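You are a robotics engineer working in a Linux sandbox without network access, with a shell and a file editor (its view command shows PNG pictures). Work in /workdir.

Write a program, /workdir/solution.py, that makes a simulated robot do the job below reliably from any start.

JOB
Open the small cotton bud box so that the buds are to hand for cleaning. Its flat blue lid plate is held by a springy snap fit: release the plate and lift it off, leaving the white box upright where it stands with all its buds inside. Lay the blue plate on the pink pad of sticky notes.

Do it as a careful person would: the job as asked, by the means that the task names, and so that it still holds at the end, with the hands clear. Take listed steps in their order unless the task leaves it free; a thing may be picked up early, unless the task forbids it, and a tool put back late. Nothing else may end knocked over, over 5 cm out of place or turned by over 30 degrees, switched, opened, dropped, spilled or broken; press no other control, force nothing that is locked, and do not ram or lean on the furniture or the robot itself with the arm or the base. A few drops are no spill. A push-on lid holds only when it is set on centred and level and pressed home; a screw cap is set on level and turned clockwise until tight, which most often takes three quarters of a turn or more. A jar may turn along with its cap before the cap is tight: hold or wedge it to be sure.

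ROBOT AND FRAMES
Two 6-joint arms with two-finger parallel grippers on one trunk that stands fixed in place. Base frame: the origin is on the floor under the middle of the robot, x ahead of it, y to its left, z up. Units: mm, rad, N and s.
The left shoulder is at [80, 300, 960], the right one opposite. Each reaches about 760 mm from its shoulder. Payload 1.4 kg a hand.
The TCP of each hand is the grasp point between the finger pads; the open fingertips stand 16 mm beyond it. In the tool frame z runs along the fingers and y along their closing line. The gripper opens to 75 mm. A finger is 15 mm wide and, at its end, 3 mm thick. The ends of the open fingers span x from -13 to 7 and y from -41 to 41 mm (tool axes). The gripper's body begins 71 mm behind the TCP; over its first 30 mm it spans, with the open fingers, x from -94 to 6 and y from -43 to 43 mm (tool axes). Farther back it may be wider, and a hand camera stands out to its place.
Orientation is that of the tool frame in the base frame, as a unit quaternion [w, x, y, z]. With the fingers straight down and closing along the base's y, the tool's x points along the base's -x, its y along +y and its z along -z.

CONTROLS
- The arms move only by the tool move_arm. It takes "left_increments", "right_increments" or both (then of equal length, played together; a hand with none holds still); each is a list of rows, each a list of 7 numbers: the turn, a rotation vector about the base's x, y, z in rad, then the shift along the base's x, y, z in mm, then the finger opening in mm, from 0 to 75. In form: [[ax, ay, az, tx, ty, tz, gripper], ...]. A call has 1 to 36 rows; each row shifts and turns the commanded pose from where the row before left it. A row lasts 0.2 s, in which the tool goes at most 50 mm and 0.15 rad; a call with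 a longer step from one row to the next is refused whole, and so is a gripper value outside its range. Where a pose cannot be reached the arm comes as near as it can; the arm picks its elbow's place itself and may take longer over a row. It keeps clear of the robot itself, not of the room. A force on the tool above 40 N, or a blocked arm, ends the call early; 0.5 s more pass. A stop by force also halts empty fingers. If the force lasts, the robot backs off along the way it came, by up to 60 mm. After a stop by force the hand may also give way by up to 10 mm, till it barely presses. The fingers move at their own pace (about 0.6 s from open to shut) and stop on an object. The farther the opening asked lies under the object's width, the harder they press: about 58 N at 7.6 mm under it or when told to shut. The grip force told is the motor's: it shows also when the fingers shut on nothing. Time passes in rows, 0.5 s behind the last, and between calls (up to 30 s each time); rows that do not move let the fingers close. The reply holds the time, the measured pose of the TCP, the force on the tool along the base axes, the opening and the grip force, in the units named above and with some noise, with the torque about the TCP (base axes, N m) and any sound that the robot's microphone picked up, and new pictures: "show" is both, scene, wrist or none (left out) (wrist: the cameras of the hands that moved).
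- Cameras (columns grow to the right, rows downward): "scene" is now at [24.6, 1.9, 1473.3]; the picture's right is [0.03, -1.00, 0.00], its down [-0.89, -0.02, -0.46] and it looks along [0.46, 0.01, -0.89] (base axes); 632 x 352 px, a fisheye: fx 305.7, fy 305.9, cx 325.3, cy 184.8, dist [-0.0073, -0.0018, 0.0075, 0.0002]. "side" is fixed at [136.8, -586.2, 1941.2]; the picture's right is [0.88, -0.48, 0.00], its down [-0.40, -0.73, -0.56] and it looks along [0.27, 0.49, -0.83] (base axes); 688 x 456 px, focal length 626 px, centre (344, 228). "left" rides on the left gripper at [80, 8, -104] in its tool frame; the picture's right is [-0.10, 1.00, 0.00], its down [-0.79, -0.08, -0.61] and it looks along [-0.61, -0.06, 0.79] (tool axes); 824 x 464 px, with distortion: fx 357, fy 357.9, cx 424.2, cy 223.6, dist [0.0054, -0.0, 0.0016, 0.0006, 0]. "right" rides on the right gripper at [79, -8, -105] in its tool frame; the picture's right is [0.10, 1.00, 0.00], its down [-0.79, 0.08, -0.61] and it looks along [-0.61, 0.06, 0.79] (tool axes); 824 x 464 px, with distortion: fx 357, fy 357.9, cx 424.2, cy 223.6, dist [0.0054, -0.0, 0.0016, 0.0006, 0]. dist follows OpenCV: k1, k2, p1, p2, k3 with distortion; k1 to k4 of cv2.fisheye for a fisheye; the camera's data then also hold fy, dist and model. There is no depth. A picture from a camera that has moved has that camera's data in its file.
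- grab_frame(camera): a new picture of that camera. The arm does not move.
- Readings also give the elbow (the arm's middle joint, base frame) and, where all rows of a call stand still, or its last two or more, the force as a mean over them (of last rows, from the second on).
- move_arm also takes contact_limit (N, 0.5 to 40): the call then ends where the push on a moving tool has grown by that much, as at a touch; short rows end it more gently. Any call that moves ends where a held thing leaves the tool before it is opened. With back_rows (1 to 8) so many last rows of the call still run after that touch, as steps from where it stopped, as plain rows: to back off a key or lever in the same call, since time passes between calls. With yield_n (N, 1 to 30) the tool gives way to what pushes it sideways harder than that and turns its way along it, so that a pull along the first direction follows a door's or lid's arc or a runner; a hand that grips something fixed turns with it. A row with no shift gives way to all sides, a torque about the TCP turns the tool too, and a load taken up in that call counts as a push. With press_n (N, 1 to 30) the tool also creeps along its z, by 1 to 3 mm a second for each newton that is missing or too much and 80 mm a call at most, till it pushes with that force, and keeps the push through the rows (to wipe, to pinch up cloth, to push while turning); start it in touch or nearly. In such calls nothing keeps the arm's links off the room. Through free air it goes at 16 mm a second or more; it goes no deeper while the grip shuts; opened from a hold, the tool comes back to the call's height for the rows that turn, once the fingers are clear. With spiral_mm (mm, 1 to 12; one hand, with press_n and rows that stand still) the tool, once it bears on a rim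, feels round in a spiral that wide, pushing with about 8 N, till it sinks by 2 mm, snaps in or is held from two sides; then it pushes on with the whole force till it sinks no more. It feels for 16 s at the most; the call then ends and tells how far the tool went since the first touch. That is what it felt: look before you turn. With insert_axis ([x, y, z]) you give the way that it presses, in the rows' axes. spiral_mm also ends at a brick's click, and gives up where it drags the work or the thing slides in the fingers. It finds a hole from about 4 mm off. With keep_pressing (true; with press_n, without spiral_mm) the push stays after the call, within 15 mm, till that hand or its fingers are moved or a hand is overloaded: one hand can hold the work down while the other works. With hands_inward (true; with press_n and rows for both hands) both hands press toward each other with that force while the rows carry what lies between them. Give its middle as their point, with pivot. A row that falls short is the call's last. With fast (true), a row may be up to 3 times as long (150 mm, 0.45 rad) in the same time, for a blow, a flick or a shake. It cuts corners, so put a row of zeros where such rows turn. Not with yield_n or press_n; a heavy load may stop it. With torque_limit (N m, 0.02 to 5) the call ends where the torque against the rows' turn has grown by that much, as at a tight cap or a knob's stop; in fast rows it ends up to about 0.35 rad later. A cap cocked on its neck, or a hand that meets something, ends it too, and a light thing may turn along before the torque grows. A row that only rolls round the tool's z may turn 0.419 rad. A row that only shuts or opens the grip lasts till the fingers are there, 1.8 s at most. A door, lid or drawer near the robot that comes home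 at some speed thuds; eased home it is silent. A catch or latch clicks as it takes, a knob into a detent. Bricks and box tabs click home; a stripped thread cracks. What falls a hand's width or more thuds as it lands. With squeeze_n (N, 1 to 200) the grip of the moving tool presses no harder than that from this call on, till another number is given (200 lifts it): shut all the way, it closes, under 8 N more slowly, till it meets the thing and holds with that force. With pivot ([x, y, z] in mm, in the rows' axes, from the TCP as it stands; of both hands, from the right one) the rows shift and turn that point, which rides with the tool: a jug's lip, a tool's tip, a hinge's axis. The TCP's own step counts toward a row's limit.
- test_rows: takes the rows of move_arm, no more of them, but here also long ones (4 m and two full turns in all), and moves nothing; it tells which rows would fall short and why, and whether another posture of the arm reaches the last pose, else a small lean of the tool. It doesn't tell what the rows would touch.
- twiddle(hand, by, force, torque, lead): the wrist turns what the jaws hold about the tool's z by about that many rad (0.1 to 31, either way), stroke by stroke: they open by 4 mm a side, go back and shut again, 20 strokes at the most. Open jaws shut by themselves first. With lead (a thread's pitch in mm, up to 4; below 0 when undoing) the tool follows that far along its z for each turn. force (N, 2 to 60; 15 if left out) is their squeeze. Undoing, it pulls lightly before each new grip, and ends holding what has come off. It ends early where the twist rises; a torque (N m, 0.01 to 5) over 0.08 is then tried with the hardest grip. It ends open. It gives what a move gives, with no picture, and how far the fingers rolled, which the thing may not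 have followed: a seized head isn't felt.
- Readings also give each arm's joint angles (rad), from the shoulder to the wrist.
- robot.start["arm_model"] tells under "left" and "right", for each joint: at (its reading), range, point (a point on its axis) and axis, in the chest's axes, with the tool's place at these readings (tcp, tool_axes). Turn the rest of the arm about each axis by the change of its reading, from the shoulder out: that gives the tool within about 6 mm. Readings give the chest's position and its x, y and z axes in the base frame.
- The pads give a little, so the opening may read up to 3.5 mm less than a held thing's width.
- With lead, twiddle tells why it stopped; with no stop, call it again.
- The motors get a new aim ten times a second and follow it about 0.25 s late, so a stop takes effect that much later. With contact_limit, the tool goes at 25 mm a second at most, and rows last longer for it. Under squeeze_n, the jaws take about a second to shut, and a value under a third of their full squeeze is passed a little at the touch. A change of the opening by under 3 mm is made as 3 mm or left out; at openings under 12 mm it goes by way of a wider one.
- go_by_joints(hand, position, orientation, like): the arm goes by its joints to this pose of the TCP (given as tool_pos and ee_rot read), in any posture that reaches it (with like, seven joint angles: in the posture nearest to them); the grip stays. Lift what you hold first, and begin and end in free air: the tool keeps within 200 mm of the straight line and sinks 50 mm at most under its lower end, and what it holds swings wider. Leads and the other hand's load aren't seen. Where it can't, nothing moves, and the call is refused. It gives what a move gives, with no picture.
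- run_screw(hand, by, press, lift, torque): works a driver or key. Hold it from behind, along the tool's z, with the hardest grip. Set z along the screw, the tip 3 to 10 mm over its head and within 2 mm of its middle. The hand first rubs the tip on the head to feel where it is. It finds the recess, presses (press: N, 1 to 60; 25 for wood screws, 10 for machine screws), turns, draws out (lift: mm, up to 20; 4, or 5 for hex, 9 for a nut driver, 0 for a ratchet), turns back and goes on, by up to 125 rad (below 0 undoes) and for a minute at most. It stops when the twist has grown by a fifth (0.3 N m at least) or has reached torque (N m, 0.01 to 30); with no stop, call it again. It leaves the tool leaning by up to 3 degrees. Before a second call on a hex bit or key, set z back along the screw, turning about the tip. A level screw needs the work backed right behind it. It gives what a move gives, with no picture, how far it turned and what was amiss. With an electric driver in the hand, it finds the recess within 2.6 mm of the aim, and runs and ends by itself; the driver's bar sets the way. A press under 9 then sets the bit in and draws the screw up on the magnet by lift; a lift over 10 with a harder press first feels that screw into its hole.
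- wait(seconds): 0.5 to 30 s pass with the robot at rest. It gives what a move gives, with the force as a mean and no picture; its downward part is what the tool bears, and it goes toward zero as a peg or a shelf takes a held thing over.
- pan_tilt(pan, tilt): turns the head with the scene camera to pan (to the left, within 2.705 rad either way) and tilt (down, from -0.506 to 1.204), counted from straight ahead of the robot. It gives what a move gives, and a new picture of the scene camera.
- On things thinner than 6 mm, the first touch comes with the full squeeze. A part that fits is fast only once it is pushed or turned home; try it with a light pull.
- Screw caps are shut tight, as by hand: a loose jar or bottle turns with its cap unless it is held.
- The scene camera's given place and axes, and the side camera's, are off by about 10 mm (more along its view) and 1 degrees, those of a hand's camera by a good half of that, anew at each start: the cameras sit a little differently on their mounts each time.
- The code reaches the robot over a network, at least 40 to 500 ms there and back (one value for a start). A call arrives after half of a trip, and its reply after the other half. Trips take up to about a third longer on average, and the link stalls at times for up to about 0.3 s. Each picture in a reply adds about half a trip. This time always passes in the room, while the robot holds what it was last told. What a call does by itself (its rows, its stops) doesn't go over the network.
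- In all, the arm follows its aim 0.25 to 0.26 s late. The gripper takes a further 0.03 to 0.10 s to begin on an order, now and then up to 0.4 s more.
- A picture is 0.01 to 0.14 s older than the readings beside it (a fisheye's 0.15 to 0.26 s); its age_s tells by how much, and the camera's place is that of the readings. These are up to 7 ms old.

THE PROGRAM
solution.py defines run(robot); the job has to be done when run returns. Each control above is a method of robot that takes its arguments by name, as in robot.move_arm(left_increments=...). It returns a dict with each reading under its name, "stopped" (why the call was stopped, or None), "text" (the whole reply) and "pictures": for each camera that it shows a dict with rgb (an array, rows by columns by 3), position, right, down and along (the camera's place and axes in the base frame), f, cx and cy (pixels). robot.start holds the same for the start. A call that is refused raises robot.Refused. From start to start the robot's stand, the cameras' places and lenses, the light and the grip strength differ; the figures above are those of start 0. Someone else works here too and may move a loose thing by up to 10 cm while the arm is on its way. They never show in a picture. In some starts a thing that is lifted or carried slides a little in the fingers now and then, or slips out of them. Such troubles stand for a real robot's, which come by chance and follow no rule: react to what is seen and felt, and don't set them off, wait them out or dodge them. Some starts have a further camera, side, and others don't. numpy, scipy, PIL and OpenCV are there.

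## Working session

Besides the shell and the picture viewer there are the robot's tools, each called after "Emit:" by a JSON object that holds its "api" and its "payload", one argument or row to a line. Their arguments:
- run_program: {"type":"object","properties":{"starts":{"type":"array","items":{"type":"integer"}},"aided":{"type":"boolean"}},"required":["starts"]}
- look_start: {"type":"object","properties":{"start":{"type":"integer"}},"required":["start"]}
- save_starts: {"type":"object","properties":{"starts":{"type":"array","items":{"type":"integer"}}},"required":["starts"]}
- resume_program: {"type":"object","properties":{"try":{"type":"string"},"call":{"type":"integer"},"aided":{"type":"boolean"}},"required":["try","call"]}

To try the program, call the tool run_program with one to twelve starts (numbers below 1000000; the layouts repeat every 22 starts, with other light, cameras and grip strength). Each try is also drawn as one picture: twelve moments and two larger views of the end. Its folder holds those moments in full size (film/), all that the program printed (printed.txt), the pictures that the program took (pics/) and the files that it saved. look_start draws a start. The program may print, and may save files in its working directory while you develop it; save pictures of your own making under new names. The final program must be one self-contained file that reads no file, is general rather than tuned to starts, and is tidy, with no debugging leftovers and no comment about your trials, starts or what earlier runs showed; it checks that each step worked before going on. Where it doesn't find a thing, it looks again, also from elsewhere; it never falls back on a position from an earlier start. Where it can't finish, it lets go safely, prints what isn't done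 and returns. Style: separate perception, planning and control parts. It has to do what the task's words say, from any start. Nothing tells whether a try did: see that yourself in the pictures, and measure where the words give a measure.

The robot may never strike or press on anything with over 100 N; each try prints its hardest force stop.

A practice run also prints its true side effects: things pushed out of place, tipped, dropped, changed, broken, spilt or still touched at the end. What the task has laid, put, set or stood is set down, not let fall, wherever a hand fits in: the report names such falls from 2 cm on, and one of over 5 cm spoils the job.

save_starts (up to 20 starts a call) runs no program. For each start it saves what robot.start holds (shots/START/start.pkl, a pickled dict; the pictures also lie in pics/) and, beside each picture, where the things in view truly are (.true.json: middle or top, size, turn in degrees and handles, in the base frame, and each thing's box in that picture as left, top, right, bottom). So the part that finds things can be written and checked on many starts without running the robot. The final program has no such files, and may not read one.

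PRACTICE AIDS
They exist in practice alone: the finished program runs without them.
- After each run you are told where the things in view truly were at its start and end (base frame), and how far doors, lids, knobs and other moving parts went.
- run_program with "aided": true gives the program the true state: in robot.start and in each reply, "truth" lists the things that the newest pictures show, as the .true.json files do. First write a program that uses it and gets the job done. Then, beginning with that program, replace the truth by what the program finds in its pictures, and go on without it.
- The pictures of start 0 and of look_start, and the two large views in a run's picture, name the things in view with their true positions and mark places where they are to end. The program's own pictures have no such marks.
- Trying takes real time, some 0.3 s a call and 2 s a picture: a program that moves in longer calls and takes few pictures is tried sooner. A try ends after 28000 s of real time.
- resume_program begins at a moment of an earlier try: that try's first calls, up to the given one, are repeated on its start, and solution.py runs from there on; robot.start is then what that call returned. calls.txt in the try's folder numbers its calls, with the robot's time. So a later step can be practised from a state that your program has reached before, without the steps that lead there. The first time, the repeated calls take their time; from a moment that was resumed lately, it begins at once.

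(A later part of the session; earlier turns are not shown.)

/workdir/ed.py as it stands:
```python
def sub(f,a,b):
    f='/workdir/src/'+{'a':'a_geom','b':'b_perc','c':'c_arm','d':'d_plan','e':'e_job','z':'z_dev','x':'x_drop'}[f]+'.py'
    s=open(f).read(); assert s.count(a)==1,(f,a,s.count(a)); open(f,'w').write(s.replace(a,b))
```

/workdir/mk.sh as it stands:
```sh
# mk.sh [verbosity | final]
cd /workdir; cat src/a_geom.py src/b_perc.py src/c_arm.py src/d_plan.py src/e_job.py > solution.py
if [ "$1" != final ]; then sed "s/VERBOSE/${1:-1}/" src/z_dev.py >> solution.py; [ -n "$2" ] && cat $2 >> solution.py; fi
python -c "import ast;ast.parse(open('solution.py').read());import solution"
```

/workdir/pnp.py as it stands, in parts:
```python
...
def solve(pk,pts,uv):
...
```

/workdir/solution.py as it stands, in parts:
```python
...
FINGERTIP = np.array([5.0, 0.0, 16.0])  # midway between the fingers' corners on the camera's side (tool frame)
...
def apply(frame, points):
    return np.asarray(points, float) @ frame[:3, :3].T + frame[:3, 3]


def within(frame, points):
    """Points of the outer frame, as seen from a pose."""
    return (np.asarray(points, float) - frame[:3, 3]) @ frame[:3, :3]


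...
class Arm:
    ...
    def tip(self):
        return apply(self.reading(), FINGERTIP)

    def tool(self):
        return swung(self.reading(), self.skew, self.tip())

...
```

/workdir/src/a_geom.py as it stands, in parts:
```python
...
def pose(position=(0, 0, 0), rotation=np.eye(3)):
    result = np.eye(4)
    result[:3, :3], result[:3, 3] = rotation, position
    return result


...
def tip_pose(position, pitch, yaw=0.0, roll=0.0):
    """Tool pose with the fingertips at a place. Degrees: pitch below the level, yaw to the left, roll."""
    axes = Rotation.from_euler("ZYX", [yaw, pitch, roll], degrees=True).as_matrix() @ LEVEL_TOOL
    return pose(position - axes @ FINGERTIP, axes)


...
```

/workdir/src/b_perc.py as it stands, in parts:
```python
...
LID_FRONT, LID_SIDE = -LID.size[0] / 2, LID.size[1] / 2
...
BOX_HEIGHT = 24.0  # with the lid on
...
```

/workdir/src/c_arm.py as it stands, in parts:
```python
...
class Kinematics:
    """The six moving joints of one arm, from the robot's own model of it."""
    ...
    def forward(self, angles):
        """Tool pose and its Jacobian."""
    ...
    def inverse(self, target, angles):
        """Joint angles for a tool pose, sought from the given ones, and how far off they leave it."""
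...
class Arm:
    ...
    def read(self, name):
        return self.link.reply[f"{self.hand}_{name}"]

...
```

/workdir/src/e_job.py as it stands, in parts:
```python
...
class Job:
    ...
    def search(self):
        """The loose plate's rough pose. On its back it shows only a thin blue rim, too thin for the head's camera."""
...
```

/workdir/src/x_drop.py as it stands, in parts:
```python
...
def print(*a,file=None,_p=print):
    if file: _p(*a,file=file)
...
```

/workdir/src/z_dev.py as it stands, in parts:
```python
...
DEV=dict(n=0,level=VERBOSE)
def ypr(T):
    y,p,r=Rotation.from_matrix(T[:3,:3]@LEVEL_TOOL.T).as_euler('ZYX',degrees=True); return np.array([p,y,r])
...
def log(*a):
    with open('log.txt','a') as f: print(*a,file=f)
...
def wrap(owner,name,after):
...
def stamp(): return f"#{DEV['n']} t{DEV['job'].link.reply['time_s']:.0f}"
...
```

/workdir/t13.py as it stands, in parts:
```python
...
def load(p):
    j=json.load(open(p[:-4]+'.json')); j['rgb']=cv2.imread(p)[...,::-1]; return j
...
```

```bash
cd /workdir && python - <<'EOF'
from PIL import Image
import json,numpy as np
d='runs/050_start42/pics/'
names=['026_left','029_left','031_left','035_left','067_left','071_left']
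W,H=618,348
m=Image.new('RGB',(2*W,3*H))
for i,n in enumerate(names):
    m.paste(Image.open(d+n+'.png').rotate(180).resize((W,H)),((i%2)*W,(i//2)*H))
    j=json.load(open(d+n+'.json')); print(n,{k:np.round(j[k],2).tolist() for k in ('position','along','right') if k in j})
m.save('m0.png')
EOF
```

```text
026_left {'position': [353.8, 34.0, 1044.2], 'along': [0.99, -0.07, -0.09], 'right': [0.08, 0.99, 0.08]}
029_left {'position': [432.5, 33.0, 992.6], 'along': [1.0, -0.08, 0.04], 'right': [0.08, 0.99, 0.14]}
031_left {'position': [483.0, 36.2, 881.8], 'along': [0.89, -0.1, 0.45], 'right': [0.03, 0.99, 0.15]}
035_left {'position': [502.7, 36.7, 857.0], 'along': [0.89, -0.11, 0.44], 'right': [0.04, 0.98, 0.17]}
067_left {'position': [500.1, 16.5, 877.8], 'along': [0.89, -0.02, 0.45], 'right': [-0.06, 0.99, 0.16]}
071_left {'position': [520.7, 17.9, 856.7], 'along': [0.89, -0.03, 0.45], 'right': [-0.06, 0.98, 0.17]}
```

View /workdir/m0.png

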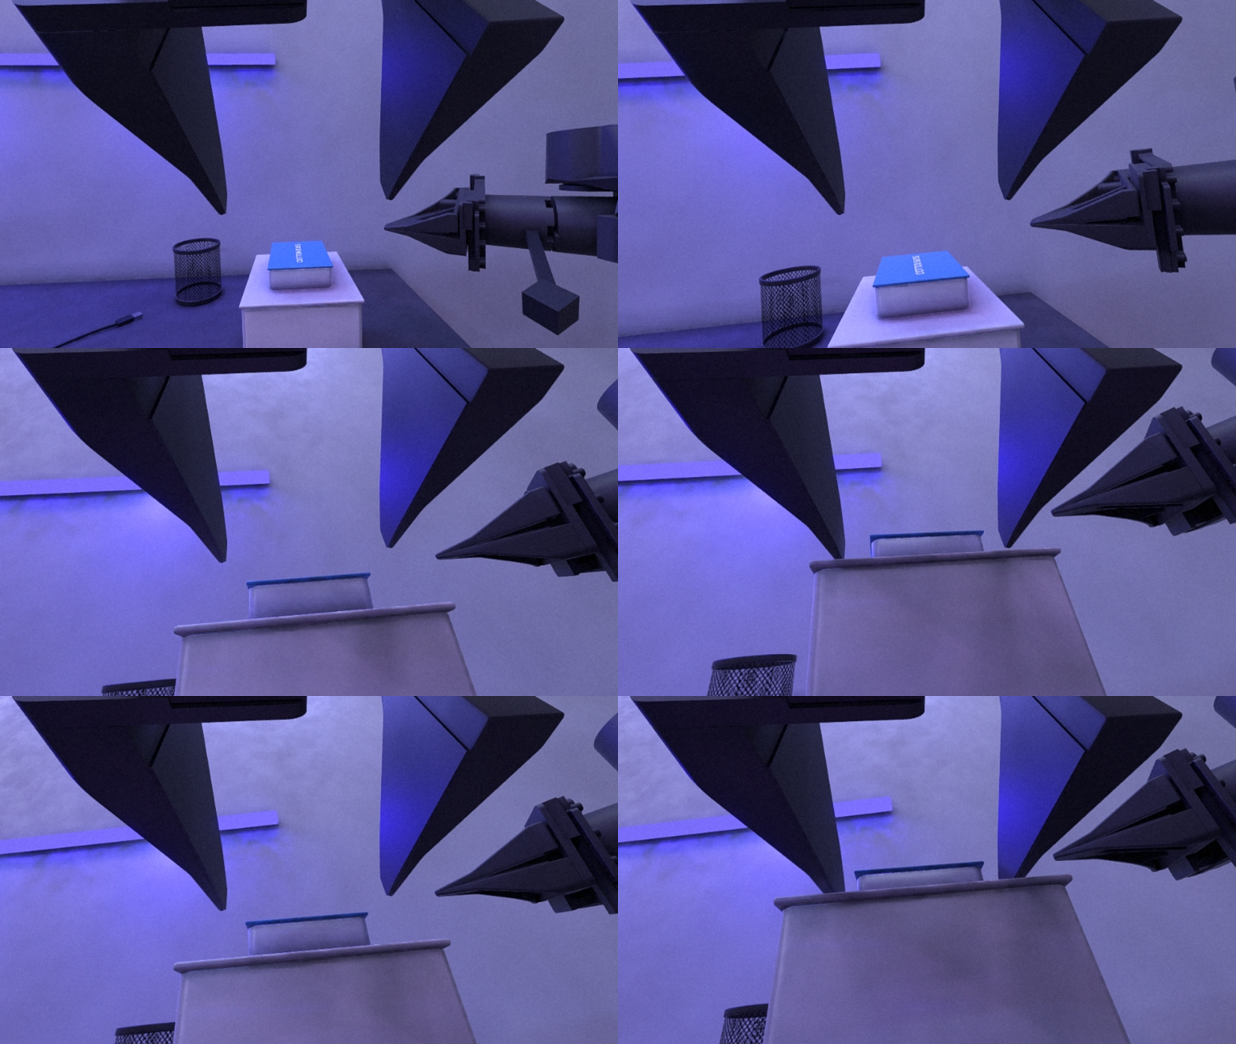

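```bash
cd /workdir && cat src/z_dev.py && cat lg.sh && cat st.py && ls runs | tail -30 | tr '\n' ' ' && python - <<'EOF'
import json
j=json.load(open('/workdir/shots/0/pics/000_scene.true.json')) if __import__('os').path.exists('/workdir/shots/0/pics/000_scene.true.json') else None
if j:
    for t in (j if isinstance(j,list) else j.get('things',[])):
        if 'tub' in t.get('name','') or 'bud box' in t.get('name',''): print(t)
EOF
```

```text
# ======== development only
import pickle, functools
np.set_printoptions(precision=1,suppress=True,linewidth=170)
DEV=dict(n=0,level=VERBOSE)
def ypr(T):
    y,p,r=Rotation.from_matrix(T[:3,:3]@LEVEL_TOOL.T).as_euler('ZYX',degrees=True); return np.array([p,y,r])
def rot(T): return np.degrees(turn_between(np.eye(4),T))
def log(*a):
    with open('log.txt','a') as f: print(*a,file=f)
def truth(link):
    if not DEV.get('aided'): return ''
    r=link.robot.grab_frame(camera='side' if DEV['side'] else 'scene'); DEV['n']+=1
    tr=r.get('truth') or []
    if isinstance(tr,dict): tr=tr.get('things',[])
    nm={'cotton bud box':'box','cotton bud box lid':'lid','beige toner tub':'tub','sticky notes':'pad'}
    return ' | '.join(f"{nm[t['name']]} {[int(c) for c in t['centre']]} y{t.get('yaw'):.0f} t{t.get('tilt')}" for t in sorted(tr,key=lambda t:t['name']) if t['name'] in nm)
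def wrap(owner,name,after):
    f=getattr(owner,name) if owner is not None else globals()[name]
    def g(*a,**k):
        try: r=f(*a,**k)
        except Setback as e:
            log(f'  !! {name}: {e}'); raise
        after(r,*a,**k); return r
    if owner is None: globals()[name]=g
    else: setattr(owner,name,g)
def _init(r,job,robot):
    DEV.update(job=job,aided='truth' in robot.start,side='side' in robot.start['pictures'])
wrap(Job,'__init__',_init)
def _call(r,link,name,**k):
    DEV['n']+=1
    for l in r['text'].splitlines():
        if l.startswith('heard'): log('   ',l)
wrap(Link,'call',_call)
def _look(r,arm):
    DEV['hand']=arm.hand; DEV['arm']=arm; DEV.setdefault('looks',dict(left=0,right=0))[arm.hand]+=1
wrap(Arm,'look',_look)
def stamp(): return f"#{DEV['n']} t{DEV['job'].link.reply['time_s']:.0f}"
def _step(name,tr=True):
    def after(r,job,*a,**k): log(f'== {name} {stamp()}',truth(job.link) if tr and DEV['level'] else '')
    wrap(Job,name,after)
for n in 'raise_arms sight_with_prier grip_walls brace ease pry release take_from_box take_from_desk lay check withdraw find_pad'.split():
    if hasattr(Job,n): _step(n,n not in('raise_arms','sight_with_prier','withdraw'))
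def _loc(r,view,thing,guess,*a):
    DEV.setdefault('views',[]).append((DEV['n'],thing.name,guess,view.pose,DEV['looks'][DEV['hand']],DEV['hand']))
    log(f"  locate {thing.name} {stamp()}",None if r is None else f"{r[:3,3]} {rot(r)} moved {within(guess,r[:3,3])} tip {within(r,DEV['arm'].tip())}")
    if r is not None: DEV['frame']=r
    pickle.dump(DEV['views'],open('views.pkl','wb'))
wrap(None,'locate',_loc)
wrap(None,'spot',lambda r,view,thing,**k: log(f"  spot {thing.name}",None if r is None else f'{r[:3,3]} {rot(r)}'))
wrap(None,'camera_shift',lambda r,*a: log('  shift',r))
def _fe(r,view,guess,leeway):
    DEV.setdefault('views',[]).append((DEV['n'],'edge',guess,view.pose,DEV['looks'][DEV['hand']],DEV['hand'])); pickle.dump(DEV['views'],open('views.pkl','wb'))
    A=DEV['job'].holder
    if r is None: log(f'  edge {stamp()} None'); return
    DEV['frame']=r
    log(f"  edge {stamp()} moved {within(guess,r[:3,3])} roll {rot(r)[0]:.1f} tip {within(r,A.tip())} {ypr(np.linalg.inv(r)@A.tool())}")
wrap(None,'front_edge',_fe)
wrap(None,'underside_shows',lambda r,view,lid: log('  underside',r,'%.2f'%np.median(under_front_edge(view,view.blueness(),lid,[2.5]))))
def _pad(r,view,lid):
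    log('  padfront',r,' '.join('%.2f'%np.median(sample(view.pinkness(),view.project(apply(lid,[(-46,y,-d) for y in range(-24,25,3)])))) for d in range(2,22,2)))
wrap(None,'pad_shows',_pad)
def _round(r,view,lid):
    p,n,_=outline_samples(view,lid,LID.size); log('  padround',r,'%.2f'%np.mean(sample(view.pinkness(),view.project(apply(lid,p))+3*n)>PAD.level))
wrap(None,'pad_round',_round)
def _grip(r,arm,opening,*a,**k):
    job=DEV['job']
    log(f"  grip {arm.hand} {opening} -> {r} g{arm.read('grip_force')} {stamp()} tip {arm.tip()}",truth(arm.link) if DEV['level']>1 else '')
wrap(Arm,'grip',_grip)
def _bear(r,arm,*a):
    log(f"    bear {arm.hand} tip {arm.tip()} cmd {apply(arm.command,FINGERTIP)-arm.tip()} {np.degrees(turn_between(arm.reading(),arm.command))}",truth(arm.link) if DEV['level']>2 else '')
wrap(Arm,'bear',_bear)
wrap(Arm,'slide',lambda r,arm,shift,step: log(f"    slide {shift} -> {arm.tip()}"))
wrap(Arm,'level_by',lambda r,arm,f: log(f"    -> {r[:3,3]} skew {arm.hand} {rot(pose(rotation=arm.skew))}"))
wrap(None,'pry_poses',lambda r,arm,lid: log('  pry angles',ypr(r(0,0,0))))
# lg.sh run_dir [grep pattern]
grep -E "${2:-.}" runs/$1/log.txt | sed -E 's/ \| pad \[5[38]0, [27]0, 805\] y0 t0//; s/tub \[[67][38]0, [27]0, 853\] y0 t0 \| //; s/ +/ /g; s/\[ /[/g'
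import sys,glob,re
for d in sorted(sum((glob.glob(f'runs/{a}') for a in sys.argv[1:]),[])):
    try: L=open(d+'/log.txt').read().splitlines()
    except OSError: continue
    o=[]
    for i,l in enumerate(L):
        if l.startswith('== brace'): o.append('|')
        if 'heard' in l:
            nx=next((x for x in L[i+1:] if 'heard' not in x),'').split()
            o.append(l.split('heard:')[1].strip()+'@'+' '.join(nx[:3]))
        if '!!' in l: o.append(l.strip()[:50])
    w=[re.search(r'-> ([\d.]+)',l).group(1) for l in L if re.search(r'grip \w+ 5[58].0 ->',l)]
    pa=[l.split('angles')[1].strip() for l in L if 'pry angles' in l][1:2]
    print(d[5:],*pa,'edges',sum(' edge ' in l for l in L),' '.join(o),' w',' '.join(w[:4]))
046_start24 046_start25 046_start26 046_start27 046_start28 046_start29 046_start30 046_start31 046_start32 046_start33 047_start22 047_start23 047_start24 047_start26 047_start27 048_start24 048_start26 049_start26 050_start34 050_start35 050_start36 050_start37 050_start38 050_start39 050_start40 050_start41 050_start42 050_start43 050_start44 050_start45 {'name': 'cotton bud box', 'centre': [680.0, 70.0, 921.0], 'size': [90.0, 66.0, 22.0], 'yaw': 0.0, 'tilt': 0, 'foot_top_z': [910.0, 932.0], 'box': [288, 58, 315, 72]}
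{'name': 'toner tub lid', 'centre': [680.0, 70.0, 907.0], 'size': [143.0, 118.0, 7.0], 'yaw': 0.0, 'tilt': 0, 'foot_top_z': [903.0, 910.0], 'box': [277, 45, 324, 81]}
{'name': 'cotton bud box lid', 'centre': [680.0, 70.0, 932.0], 'size': [92.0, 68.0, 5.0], 'yaw': 0.0, 'tilt': 0, 'foot_top_z': [929.0, 934.0], 'box': [288, 44, 315, 67]}
{'name': 'beige toner tub', 'centre': [680.0, 70.0, 853.0], 'size': [140.0, 115.0, 106.0], 'yaw': 0.0, 'tilt': 0, 'foot_top_z': [800.0, 906.0], 'box': [278, 79, 323, 107]}
```

```bash
cd /workdir && cp solution.py old/final_050.py && cat > src/x_trace.py <<'EOF'


def _mv(r,arm,target,*a,**k):
    f=DEV.get('frame')
    if f is None or arm is not DEV['job'].holder: return
    log(f"    move {stamp()} want {within(f,apply(target,FINGERTIP))} {ypr(np.linalg.inv(f)@target)} got {within(f,arm.tip())} {ypr(np.linalg.inv(f)@arm.tool())} lag {(arm.lag*1000).round().astype(int).tolist()}")
wrap(Arm,'move',_mv)
EOF
sh mk.sh 1 src/x_trace.py
```

```text
(no output)
```

Emit:
{"api": "run_program", "payload": {
  "starts": [42]
}}

```text
start 42: the program ran to its end; ended at 148 s after 84 calls; force stops 0; side effects: none; picture: runs/051_start42/film.png
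truly, at the start (base frame, mm): cotton bud box middle [680.0, 20.0, 921.0], turned 0.0 degrees; black USB plug middle [543.0, 193.0, 804.0], turned -59.0 degrees; black USB lead middle [568.0, 361.0, 802.0]; inspection lamp switch middle [530.0, 540.0, 822.0], turned to 0.0 degrees (shut 0.0, open 14.0); second white USB plug middle [644.0, 439.0, 804.0], turned -23.0 degrees; white USB lead middle [524.0, 555.0, 809.0]; sticky notes middle [530.0, 20.0, 805.0], turned 0.0 degrees; inspection lamp middle [600.0, 573.0, 955.0], turned 20.0 degrees; second black USB plug middle [786.0, 284.0, 804.0], turned -42.0 degrees; toner tub lid middle [680.0, 20.0, 907.0], turned 0.0 degrees; cotton bud box lid middle [680.0, 20.0, 932.0], turned 0.0 degrees; beige toner tub middle [680.0, 20.0, 853.0], turned 0.0 degrees; dark grey laptop middle [564.0, 230.0, 521.0], turned -90.0 degrees; black laptop lid middle [568.0, 192.0, 510.0], turned to -0.0 degrees (shut 0.0, open 135.0); black laptop middle [568.0, 192.0, 497.0], turned -91.0 degrees
truly, at the end (base frame, mm): cotton bud box middle [681.0, 21.0, 921.0], turned 0.0 degrees; black USB plug middle [543.0, 193.0, 804.0], turned -59.0 degrees; toner tub lid middle [681.0, 20.0, 907.0], turned 0.0 degrees; black USB lead middle [568.0, 361.0, 802.0]; cotton bud box lid middle [535.0, 20.0, 812.0], turned 0.0 degrees; beige toner tub middle [681.0, 20.0, 853.0], turned 0.0 degrees; sticky notes middle [530.0, 20.0, 805.0], turned 0.0 degrees; second white USB plug middle [644.0, 439.0, 804.0], turned -23.0 degrees; second black USB plug middle [786.0, 284.0, 804.0], turned -42.0 degrees; inspection lamp middle [600.0, 573.0, 955.0], turned 20.0 degrees; pen pot middle [860.0, 200.0, 849.0], turned 0.0 degrees; white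 USB lead middle [524.0, 555.0, 809.0]
truly, parts that move: inspection lamp switch turns from 0 (shut) to 14 (open) degrees: 0 at the start, 0 to 0 on the way, 0 at the end; black laptop lid turns from 0 (shut) to 135 (open) degrees: -0 at the start, -0 to -0 on the way, -0 at the end; dark grey laptop lid turns from 0 (shut) to 135 (open) degrees: 92 at the start, 92 to 92 on the way, 92 at the end
Done: the box is open and its plate lies on the pad.
```

```bash
cd /workdir && sh lg.sh 051_start42 | sed -n 1,60p | cut -c1-260; for d in runs/046_start*; do echo $d; grep -E ' edge ' $d/log.txt | head -3 | sed -E 's/ +/ /g'; done
```

```text
 shift [-9.1 2.8 15.8]
 shift [-1.1 1.2 3.5]
== raise_arms #6 t11 
== withdraw #6 t11 
 grip left 75.0 -> 75.0 g0.0 #7 t12 tip [574.4 226.1 1062.5] 
== withdraw #7 t12 
 spot blue plate [673.9 18. 914.5] [0. 0. 0.]
 spot pink pad [533.7 19.6 776.6] [0. 0. -0.7]
 grip left 75.0 -> 75.0 g0.0 #14 t21 tip [574.1 225.8 1062. ] 
 grip right 0 -> 0.0 g42.5 #15 t23 tip [574.6 -224.1 1063.7] 
 locate blue plate #17 t27 [680.9 26.2 952.9] [-0.3 -4.6 0.9] moved [7. 8.1 38.4] tip [-116.1 -16.4 59.9]
 -> [676.4 26.4 943.4] skew right [0.2 4.6 0. ]
 pry angles [2. 54. 78.]
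 locate blue plate #19 t30 [676. 21.8 943.3] [0. -0.5 -0.3] moved [-0.4 -4.7 -0.1] tip [-53.6 -15.6 61.2]
 -> [675.5 21.8 942.8] skew right [0.2 5.1 0. ]
 pry angles [2. 54. 78.]
== sight_with_prier #20 t32 
 move #21 t35 want [-179.8 0. 81.1] [42.5 -0. -0. ] got [-182.1 1.2 75.2] [43.1 0.1 1. ] lag [[-4, -15, -11, -7, -3, -3], [5, 18, 6, 14, 6, 8]]
 locate blue plate #22 t35 [685.5 23. 925.3] [3.3 1.7 -1.5] moved [10. 1.3 -17.5] tip [-194.9 0.8 85.7]
 -> [688.1 18.1 931.2] skew left [-3.3 -1.7 0.1]
 move #23 t38 want [-114.1 -1.6 57.6] [31.2 -2. -3.8] got [-113.6 0.3 54.6] [31.9 -1.5 -3.7] lag [[-2, -15, -5, -13, -3, -8], [5, 12, 6, 14, 6, 8]]
 locate blue plate #24 t38 [688.1 23. 931.2] [-0. -0.1 -0.7] moved [-0.2 5. -0. ] tip [-114.4 -1.4 52.3]
 -> [688. 23. 931.] skew left [-3.3 -1.6 0.1]
 move #25 t42 want [-72.1 0. 1.9] [9.1 0. 0. ] got [-72.6 -0.4 1.5] [9.2 0. -0.1] lag [[-2, -15, -5, -16, -3, -10], [5, 12, 7, 14, 5, 8]]
 edge #26 t42 moved [0.3 -1.3 -1.5] roll 0.8 tip [-72.9 0.9 3.1] [9.2 -0.1 -0.9]
 move #27 t44 want [-76. 0. -14.] [9. -0. -0.] got [-75.6 -0.5 -14.2] [8.9 -0.3 -0.2] lag [[-2, -15, -5, -16, -3, -10], [5, 12, 7, 14, 5, 8]]
 move #28 t47 want [-51. 0. -21.5] [9. -0. -0.] got [-52.6 0.7 -23.1] [9.2 -0.3 0.2] lag [[-2, -15, -5, -16, -3, -10], [5, 12, 7, 14, 5, 8]]
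 edge #29 t47 moved [-0.7 -1.2 0.1] roll 1.1 tip [-51.9 1.9 -23.3] [9.2 -0.4 -0.1]
 move #30 t49 want [-74.4 -0.7 -12.4] [9. -0. 0.] got [-73.9 -0.9 -10.4] [8.6 -0.3 -0.6] lag [[-2, -15, -5, -16, -3, -10], [5, 12, 7, 14, 5, 8]]
 move #31 t52 want [-49.4 -0.7 -19.9] [9. -0. 0.] got [-52.1 -0.7 -22.5] [9.3 0. 0.4] lag [[-2, -15, -5, -16, -3, -10], [5, 12, 7, 14, 5, 8]]
 edge #32 t52 moved [0.5 0. 0.4] roll 1.0 tip [-52.7 -0.7 -22.9] [9.3 0. 0.5]
 slide [10.2 -0.1 -1.6] -> [646.5 21.1 907. ]
 edge #34 t54 moved [0.4 -0.1 -0. ] roll 1.2 tip [-42.1 -0.3 -23. ] [9.2 0.1 0.1]
 grip left 58.0 -> 65.7 g14.5 #35 t57 tip [647.5 20.9 907.1] 
 heard: pop
 grip left 55.0 -> 65.3 g53.9 #36 t59 tip [647.6 20.9 907. ] 
== grip_walls #36 t59 
 bear right tip [672.2 -10.7 928.4] cmd [-3. 3.3 1.3] [-0.1 0. 0.5] 
 bear left tip [645.4 16.4 905.6] cmd [-24.8 -0.2 -63.4] [6.5 9.2 -3.1] 
 bear right tip [671. -10. 927.] cmd [-5.9 8.9 2.9] [0.1 -0.2 1.3] 
== brace #42 t71 
 grip right 5 -> 6.0 g0.1 #43 t72 tip [671.3 -9.9 932.1] 
 grip right 16 -> 15.9 g0.1 #44 t74 tip [670.9 -8.1 936. ] 
 bear right tip [670.8 -8.2 936.1] cmd [-4.3 5.7 -0.3] [-0. 0.1 0.9] 
 bear left tip [646.6 19.1 907.7] cmd [-1.6 -2.5 -1.7] [0.4 0.4 -0.6] 
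 bear right tip [671.3 -9.6 936.6] cmd [-0.7 0.8 -0.8] [-0. 0.1 0.1] 
== ease #47 t79 
== pry #47 t79 
 grip left 75.0 -> 75.0 g0.1 #48 t80 tip [646.7 19.1 907.5] 
 move #49 t82 want [-61.8 -2.3 -18.4] [9.1 -0.1 0.8] got [-60.6 -2.6 -19.7] [8.9 -0.3 0.8] lag [[-2, -15, -5, -16, -3, -10], [5, 12, 7, 14, 5, 8]]
== release #49 t82 
 move #50 t85 want [-66. -0.5 26. ] [16. -0. -0.] got [-67.5 0.9 21.8] [16.5 0.2 0.3] lag [[-2, -15, -10, -16, -4, -10], [5, 12, 7, 13, 5, 8]]
 edge #51 t85 moved [1.6 3.8 3.6] roll -3.4 tip [-69.1 -3.9 17.9] [16.4 1.6 5.2]
 move #52 t87 want [-61. 0. 22.] [16. -0. -0.] got [-61.1 -0.1 23.5] [15.6 -0.3 -0.3] lag [[-2, -15, -10, -16, -4, -10], [5, 12, 7, 13, 5, 8]]
 move #53 t90 want [-41. 0. 2.] [16. -0. -0.] got [-40.9 -0.2 1.7] [15.8 -0.3 -0.1] lag [[-2, -15, -10, -16, -4, -10], [5, 12, 7, 13, 5, 8]]
 edge #54 t90 moved [0.2 0.6 -1.1] roll -3.2 tip [-41. -0.8 2.9] [15.8 -0.4 -0.4]
 slide [12. -0.9 -12.9] -> [661.4 22.7 924.2]
 grip left 58.0 -> 67.6 g8.7 #56 t96 tip [662.6 22.4 925.8] 
 move #57 t98 want [-27.8 -2.6 9.2] [15.4 -0.5 -0.5] got [-29.5 -2.1 4. ] [16. -0.6 -0.1] lag [[-2, -15, -10, -16, -4, -10], [5, 12, 7, 13, 5, 8]]
 edge #58 t98 moved [1.2 -1.4 0.3] roll -3.7 tip [-29. -0.2 -7.1] [15.4 -0.2 0.4]
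runs/046_start22
 edge #26 t38 moved [-6.4 -2. 2.7] roll -0.1 tip [-66.8 2.9 -0.8] [ 8.9 0.2 -0.1]
 edge #29 t43 moved [0.9 1.9 0.3] roll -0.3 tip [-51.7 -2.5 -20.1] [ 8.9 -0.1 -0. ]
 edge #32 t47 moved [-0. 0.1 0.1] roll -0.2 tip [-51.2 1.2 -22.4] [ 9.1 0.2 -0. ]
runs/046_start23
 edge #28 t38 moved [-2.3 -8.8 -3.2] roll -1.6 tip [-70.2 10. 1.8] [9.3 0.5 1.9]
 edge #31 t42 moved [ 1.3 2.2 -0.1] roll -2.1 tip [-52.9 -0.8 -23.1] [9.5 0.3 0.9]
 edge #33 t44 moved [ 0.9 -0.3 0.1] roll -2.1 tip [-43.4 -2. -23.5] [9. 0.3 0.7]
runs/046_start24
 edge #26 t34 moved [-8.6 2.1 3.8] roll 0.1 tip [-63.7 -0.6 -1.7] [9. 0. 0.]
 edge #29 t38 moved [ 0.3 -1. 0.3] roll -0.0 tip [-51.9 2. -23.4] [9.4 0.1 0.4]
 edge #32 t42 moved [-0.2 0.5 0.1] roll -0.1 tip [-49.4 -0. -22.9] [9.1 0.2 0.2]
runs/046_start25
 edge #26 t33 moved [-5.5 -6.2 1. ] roll -1.7 tip [-68. 7.3 1.9] [8.7 0.4 1.5]
 edge #29 t37 moved [0.9 1.5 1. ] roll -2.2 tip [-51.5 -0.4 -20.8] [9. 0.4 0.5]
 edge #31 t39 moved [-0.1 -0.2 0. ] roll -2.6 tip [-41.9 -0.4 -22.1] [8.6 0.3 0.8]
runs/046_start26
 edge #26 t31 moved [-7.6 6.5 7.1] roll 1.9 tip [-64.8 -5.6 -7.7] [ 9.2 -0.3 -1.7]
 edge #29 t35 moved [-0.6 0.1 -0.4] roll 1.8 tip [-52.1 -0.4 -22.7] [ 9.2 -0.1 0.1]
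 edge #31 t36 moved [0.2 0.9 0. ] roll 1.8 tip [-41.2 -1.4 -23.1] [ 9.2 -0.1 0.1]
runs/046_start27
 edge #26 t34 moved [-2.1 -0.9 1.5] roll -0.0 tip [-70.7 3.2 2. ] [ 8.8 0.4 -0.2]
 edge #29 t38 moved [-0.2 -0.8 0.5] roll 0.0 tip [-50.8 2.2 -21. ] [ 8.9 -0. 0.2]
 edge #32 t42 moved [-0.3 0.3 -0.1] roll -0.2 tip [-49.7 -1.3 -22.2] [9.1 0.2 0.1]
runs/046_start28
 edge #26 t31 moved [ 0.5 -1.1 -0.8] roll 0.9 tip [-73.2 -0.4 1.2] [ 9.6 -0.3 -0.6]
 edge #29 t35 moved [-0.2 -0.8 -0.1] roll 1.0 tip [-50.3 0.3 -21.8] [ 9.3 -0.1 0.2]
 edge #31 t36 moved [-0.2 -0. 0.2] roll 1.1 tip [-43.4 -0.7 -22.7] [ 8.9 -0. -0.2]
runs/046_start29
 edge #26 t36 moved [-1.3 -2.6 -0.1] roll 0.1 tip [-71.5 3.6 -0.8] [ 9. 0.1 -0.2]
 edge #29 t40 moved [ 1.4 -0.6 0.3] roll -0.1 tip [-54.7 0.7 -23.8] [9.2 0. 0.4]
 edge #32 t44 moved [-0.2 -0.1 0.1] roll -0.1 tip [-50.5 0. -24.1] [9.4 0. 0.3]
runs/046_start30
 edge #35 t46 moved [-0.3 -0.1 1.5] roll 1.4 tip [-73.2 -0.5 0.9] [ 9.4 -0.1 -1.6]
 edge #38 t50 moved [ 0.2 -0.6 0.3] roll 1.5 tip [-52.2 1. -22.7] [ 9.1 -0. 0.4]
 edge #40 t52 moved [ 0.1 -0.1 -0.2] roll 1.5 tip [-41.8 0.6 -23.1] [9. 0.1 0.3]
runs/046_start31
 edge #26 t34 moved [-3.4 -4.8 0.3] roll -0.6 tip [-68.5 4.6 0.2] [ 9.4 -0.2 0.7]
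 edge #29 t37 moved [0.3 1.8 0.4] roll -0.8 tip [-51.4 -1.7 -22.6] [8.9 0.4 0.3]
 edge #32 t41 moved [-0.1 0.2 0.1] roll -0.8 tip [-50.3 0.7 -22.3] [8.8 0.1 0. ]
runs/046_start32
 edge #26 t33 moved [-4.7 0.7 2.5] roll 0.2 tip [-66.8 -0.8 -0.6] [ 8.7 -0.1 -0.2]
 edge #29 t36 moved [ 0. -0.6 0.6] roll 0.2 tip [-51.9 0.1 -21.8] [ 9. 0.2 -0.2]
 edge #31 t38 moved [-0.1 -0. -0.3] roll 0.2 tip [-42.2 -1. -23.7] [ 8.9 0.1 -0.2]
runs/046_start33
 edge #26 t41 moved [-6.7 -4.8 2.8] roll -0.8 tip [-64.8 4.9 -1.3] [8.9 0.4 0.7]
 edge #29 t46 moved [1.7 1.5 0.6] roll -0.8 tip [-53.3 -2.4 -21.4] [ 9.1 -0.2 -0.1]
 edge #32 t50 moved [-0.1 0.4 -0.1] roll -0.9 tip [-50.8 -1. -22.9] [ 9.1 -0.1 -0.1]
```

```bash
cd /workdir && cat > t36.py <<'EOF'
import json,sys,numpy as np,importlib.util
from PIL import Image
sp=importlib.util.spec_from_file_location('S','old/final_050.py'); S=importlib.util.module_from_spec(sp); sp.loader.exec_module(S)
np.set_printoptions(precision=2,suppress=True,linewidth=170)
def pic(p):
    with open(p+'.json') as f: j=json.load(f)
    j['rgb']=np.array(Image.open(p+'.png').convert('RGB')); return j
for run,names in (('050_start42',['003_left','026_left','029_left','031_left','035_left']),('051_start42',None)):
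    import glob
    ps=sorted(glob.glob(f'runs/{run}/pics/*_left.png'))[1:8]
    for p in ps:
        j=pic(p[:-4]); print(p,np.array(j['position']),np.array(j['along']),np.array(j['right']))
EOF
python t36.py; cat > solution.py <<'EOF'
def run(robot):
    s=robot.start
    print({k:s[k] for k in s if k.startswith('left_')})
    r=robot.grab_frame(camera='left'); print(r['pictures']['left']['position'])
EOF
```

```text
runs/050_start42/pics/003_left.png [ 441.1  258.1 1024.6] [ 0.9  -0.22  0.37] [0.2  0.97 0.09]
runs/050_start42/pics/026_left.png [ 353.8   34.  1044.2] [ 0.99 -0.07 -0.09] [0.08 0.99 0.08]
runs/050_start42/pics/029_left.png [432.5  33.  992.6] [ 1.   -0.08  0.04] [0.08 0.99 0.14]
runs/050_start42/pics/031_left.png [483.   36.2 881.8] [ 0.89 -0.1   0.45] [0.03 0.99 0.15]
runs/050_start42/pics/035_left.png [502.7  36.7 857. ] [ 0.89 -0.11  0.44] [0.04 0.98 0.17]
runs/050_start42/pics/062_left.png [ 370.1    0.2 1048.8] [ 0.99  0.03 -0.11] [-0.02  0.99  0.14]
runs/050_start42/pics/065_left.png [447.6  11.9 989.3] [1.   0.   0.05] [-0.01  0.99  0.15]
runs/051_start42/pics/003_left.png [ 441.1  258.1 1024.6] [ 0.9  -0.22  0.37] [0.2  0.97 0.09]
runs/051_start42/pics/026_left.png [ 353.7   33.3 1044.1] [ 0.99 -0.07 -0.09] [0.08 0.99 0.09]
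runs/051_start42/pics/029_left.png [431.6  32.9 993.8] [ 1.   -0.08  0.03] [0.07 0.99 0.14]
runs/051_start42/pics/031_left.png [482.4  35.9 882.9] [ 0.89 -0.1   0.44] [0.03 0.99 0.15]
runs/051_start42/pics/035_left.png [502.6  37.8 857.3] [ 0.89 -0.11  0.44] [0.04 0.98 0.17]
runs/051_start42/pics/039_left.png [502.3  34.9 858.1] [ 0.89 -0.11  0.44] [0.03 0.98 0.18]
runs/051_start42/pics/041_left.png [513.5  35.  857.8] [ 0.89 -0.11  0.44] [0.03 0.98 0.18]
```

Emit:
{"api": "resume_program", "payload": {
  "try": "050_start42",
  "call": 27
}}

```text
start 42: the program ran to its end; ended at 45 s after 1 calls; force stops 0; side effects: none; picture: runs/052_start42/film.png
truly, at the start (base frame, mm): cotton bud box middle [680.0, 20.0, 921.0], turned 0.0 degrees; black USB plug middle [543.0, 193.0, 804.0], turned -59.0 degrees; black USB lead middle [568.0, 361.0, 802.0]; inspection lamp switch middle [530.0, 540.0, 822.0], turned to 0.0 degrees (shut 0.0, open 14.0); second white USB plug middle [644.0, 439.0, 804.0], turned -23.0 degrees; white USB lead middle [524.0, 555.0, 809.0]; sticky notes middle [530.0, 20.0, 805.0], turned 0.0 degrees; inspection lamp middle [600.0, 573.0, 955.0], turned 20.0 degrees; second black USB plug middle [786.0, 284.0, 804.0], turned -42.0 degrees; toner tub lid middle [680.0, 20.0, 907.0], turned 0.0 degrees; cotton bud box lid middle [680.0, 20.0, 932.0], turned 0.0 degrees; beige toner tub middle [680.0, 20.0, 853.0], turned 0.0 degrees; dark grey laptop middle [564.0, 230.0, 521.0], turned -90.0 degrees; black laptop lid middle [568.0, 192.0, 510.0], turned to -0.0 degrees (shut 0.0, open 135.0); black laptop middle [568.0, 192.0, 497.0], turned -91.0 degrees
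truly, at the end (base frame, mm): cotton bud box middle [680.0, 20.0, 921.0], turned 0.0 degrees; cotton bud box lid middle [680.0, 20.0, 932.0], turned 0.0 degrees; toner tub lid middle [680.0, 20.0, 907.0], turned 0.0 degrees; beige toner tub middle [680.0, 20.0, 853.0], turned 0.0 degrees; sticky notes middle [530.0, 20.0, 805.0], turned 0.0 degrees; pen pot middle [860.0, 200.0, 849.0], turned 0.0 degrees; second black USB plug middle [786.0, 284.0, 804.0], turned -42.0 degrees; black USB lead middle [568.0, 361.0, 802.0]; glue gun middle [632.0, -79.0, 505.0], turned 0.0 degrees; second white USB plug middle [644.0, 439.0, 804.0], turned -23.0 degrees; black laptop lid middle [568.0, 192.0, 510.0], turned to -0.0 degrees (shut 0.0, open 135.0)
truly, parts that move: inspection lamp switch turns from 0 (shut) to 14 (open) degrees: 0 at the start, 0 to 0 on the way, 0 at the end; black laptop lid turns from 0 (shut) to 135 (open) degrees: -0 at the start, -0 to -0 on the way, -0 at the end; glue gun trigger turns from 0 (shut) to 18 (open) degrees: -0 at the start, -0 to -0 on the way, -0 at the end
{'left_tool_pos': [597.1, 22.0, 920.8], 'left_ee_rot': [0.637, 0.029, 0.77, 0.023], 'left_wrist_force': [1.2, 0.3, 3.5], 'left_moment': [-0.01, 0.13, -0.08], 'left_grip_width': 75.0, 'left_grip_force': 0.0, 'left_joint angles': [0.634, 0.728, 0.0, 1.696, -0.625, 2.189, 0.063], 'left_elbow': [218.1, 184.0, 1157.0]}
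[479.2  35.7 863.5]
```

```bash
cd /workdir && sh mk.sh final && cat > t37.py <<'EOF'
import pickle,numpy as np, solution as S
np.set_printoptions(precision=2,suppress=True,linewidth=170)
with open('shots/0/start.pkl','rb') as f: st=pickle.load(f)
K=S.Kinematics(st,'left')
for box in ((680,70),(730,20),(680,20)):
    lid=S.pose((*box,934))
    a,e=K.inverse(lid@S.tip_pose((S.LID_FRONT-5,0,-21.5),9),np.array([0.634,0.728,1.696,-0.625,2.189,0.063]))
    J=K.forward(a)[1]
    print(box,a,e)
    for sl in (0,0.15,0.3,0.45,0.6,0.8,1.0,3):
        print('  slope',sl,np.linalg.solve(J,np.r_[1,0,-sl,0,0,0]/np.hypot(1,sl))*1000)
EOF
python t37.py
```

```text
(680, 70) [ 0.53  0.7   1.79 -0.74  2.09  0.09] 7.265620565980192e-06
  slope 0 [-1.09  2.56 -4.74  2.07 -1.08 -0.23]
  slope 0.15 [-1.08  2.88 -4.59  1.6  -1.06 -0.22]
  slope 0.3 [-1.05  3.14 -4.35  1.11 -1.03 -0.22]
  slope 0.45 [-1.    3.31 -4.06  0.64 -0.98 -0.21]
  slope 0.6 [-0.94  3.42 -3.73  0.21 -0.92 -0.19]
  slope 0.8 [-0.85  3.49 -3.3  -0.28 -0.84 -0.18]
  slope 1.0 [-0.77  3.5  -2.9  -0.68 -0.76 -0.16]
  slope 3 [-0.35  3.08 -0.89 -2.22 -0.34 -0.07]
(730, 20) [ 0.56  0.92  1.37 -0.53  2.12  0.1 ] 9.541862558962924e-05
  slope 0 [-1.01  3.16 -6.1   2.83 -0.99 -0.22]
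  slope 0.15 [-1.    3.42 -5.93  2.4  -0.98 -0.21]
  slope 0.3 [-0.96  3.59 -5.64  1.94 -0.95 -0.21]
  slope 0.45 [-0.92  3.68 -5.27  1.49 -0.9  -0.2 ]
  slope 0.6 [-0.86  3.71 -4.87  1.06 -0.85 -0.19]
  slope 0.8 [-0.79  3.68 -4.32  0.55 -0.77 -0.17]
  slope 1.0 [-0.71  3.6  -3.81  0.12 -0.7  -0.15]
  slope 3 [-0.32  2.83 -1.25 -1.62 -0.31 -0.07]
(680, 20) [ 0.61  0.78  1.64 -0.66  2.18  0.11] 0.0009666844026279571
  slope 0 [-1.19  2.6  -4.87  2.12 -1.17 -0.27]
  slope 0.15 [-1.17  2.89 -4.72  1.67 -1.15 -0.27]
  slope 0.3 [-1.14  3.12 -4.48  1.21 -1.12 -0.26]
  slope 0.45 [-1.08  3.27 -4.17  0.76 -1.06 -0.25]
  slope 0.6 [-1.02  3.36 -3.84  0.35 -1.   -0.24]
  slope 0.8 [-0.93  3.4  -3.39 -0.13 -0.91 -0.21]
  slope 1.0 [-0.84  3.39 -2.98 -0.52 -0.82 -0.19]
  slope 3 [-0.38  2.9  -0.91 -2.04 -0.37 -0.09]
```

```bash
cd /workdir && python - <<'EOF'
from ed import sub
sub('d','''    """Start, check and end of the way to the grip on the walls, which ends on the box's support."""
    return [(LID_FRONT - 30, 0, 10 - BOX_HEIGHT), (LID_FRONT - 5, 0, 2.5 - BOX_HEIGHT), (x, 0, -0.5 - BOX_HEIGHT)]''',
'''    """Start, check and end of the way to the grip on the walls. It passes over the support's rim and ends on it."""
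    return [(LID_FRONT - 28, 0, 14 - BOX_HEIGHT), (LID_FRONT - 5, 0, 3 - BOX_HEIGHT), (x, 0, -0.5 - BOX_HEIGHT)]''')
EOF
sh mk.sh 1 src/x_trace.py
cat > ends.py <<'EOF'
import sys,glob,re
for d in sorted(sum((glob.glob(f'runs/{a}') for a in sys.argv[1:]),[])):
    with open(d+'/log.txt') as f: L=f.read().splitlines()
    i=next(i for i,l in enumerate(L) if ' edge ' in l); j=next(i for i,l in enumerate(L) if 'grip left 58' in l)
    o=[]
    for l in L[i+1:j+1]:
        if 'move #' in l: o.append('g'+re.search(r'got \[(.*?)\]',l).group(1).split()[2])
        if ' edge ' in l: o.append('E('+','.join(re.search(r'tip \[(.*?)\]',l).group(1).split())+')' if 'tip' in l else 'None')
    print(d[5:],*o)
EOF
```

```text
(no output)
```

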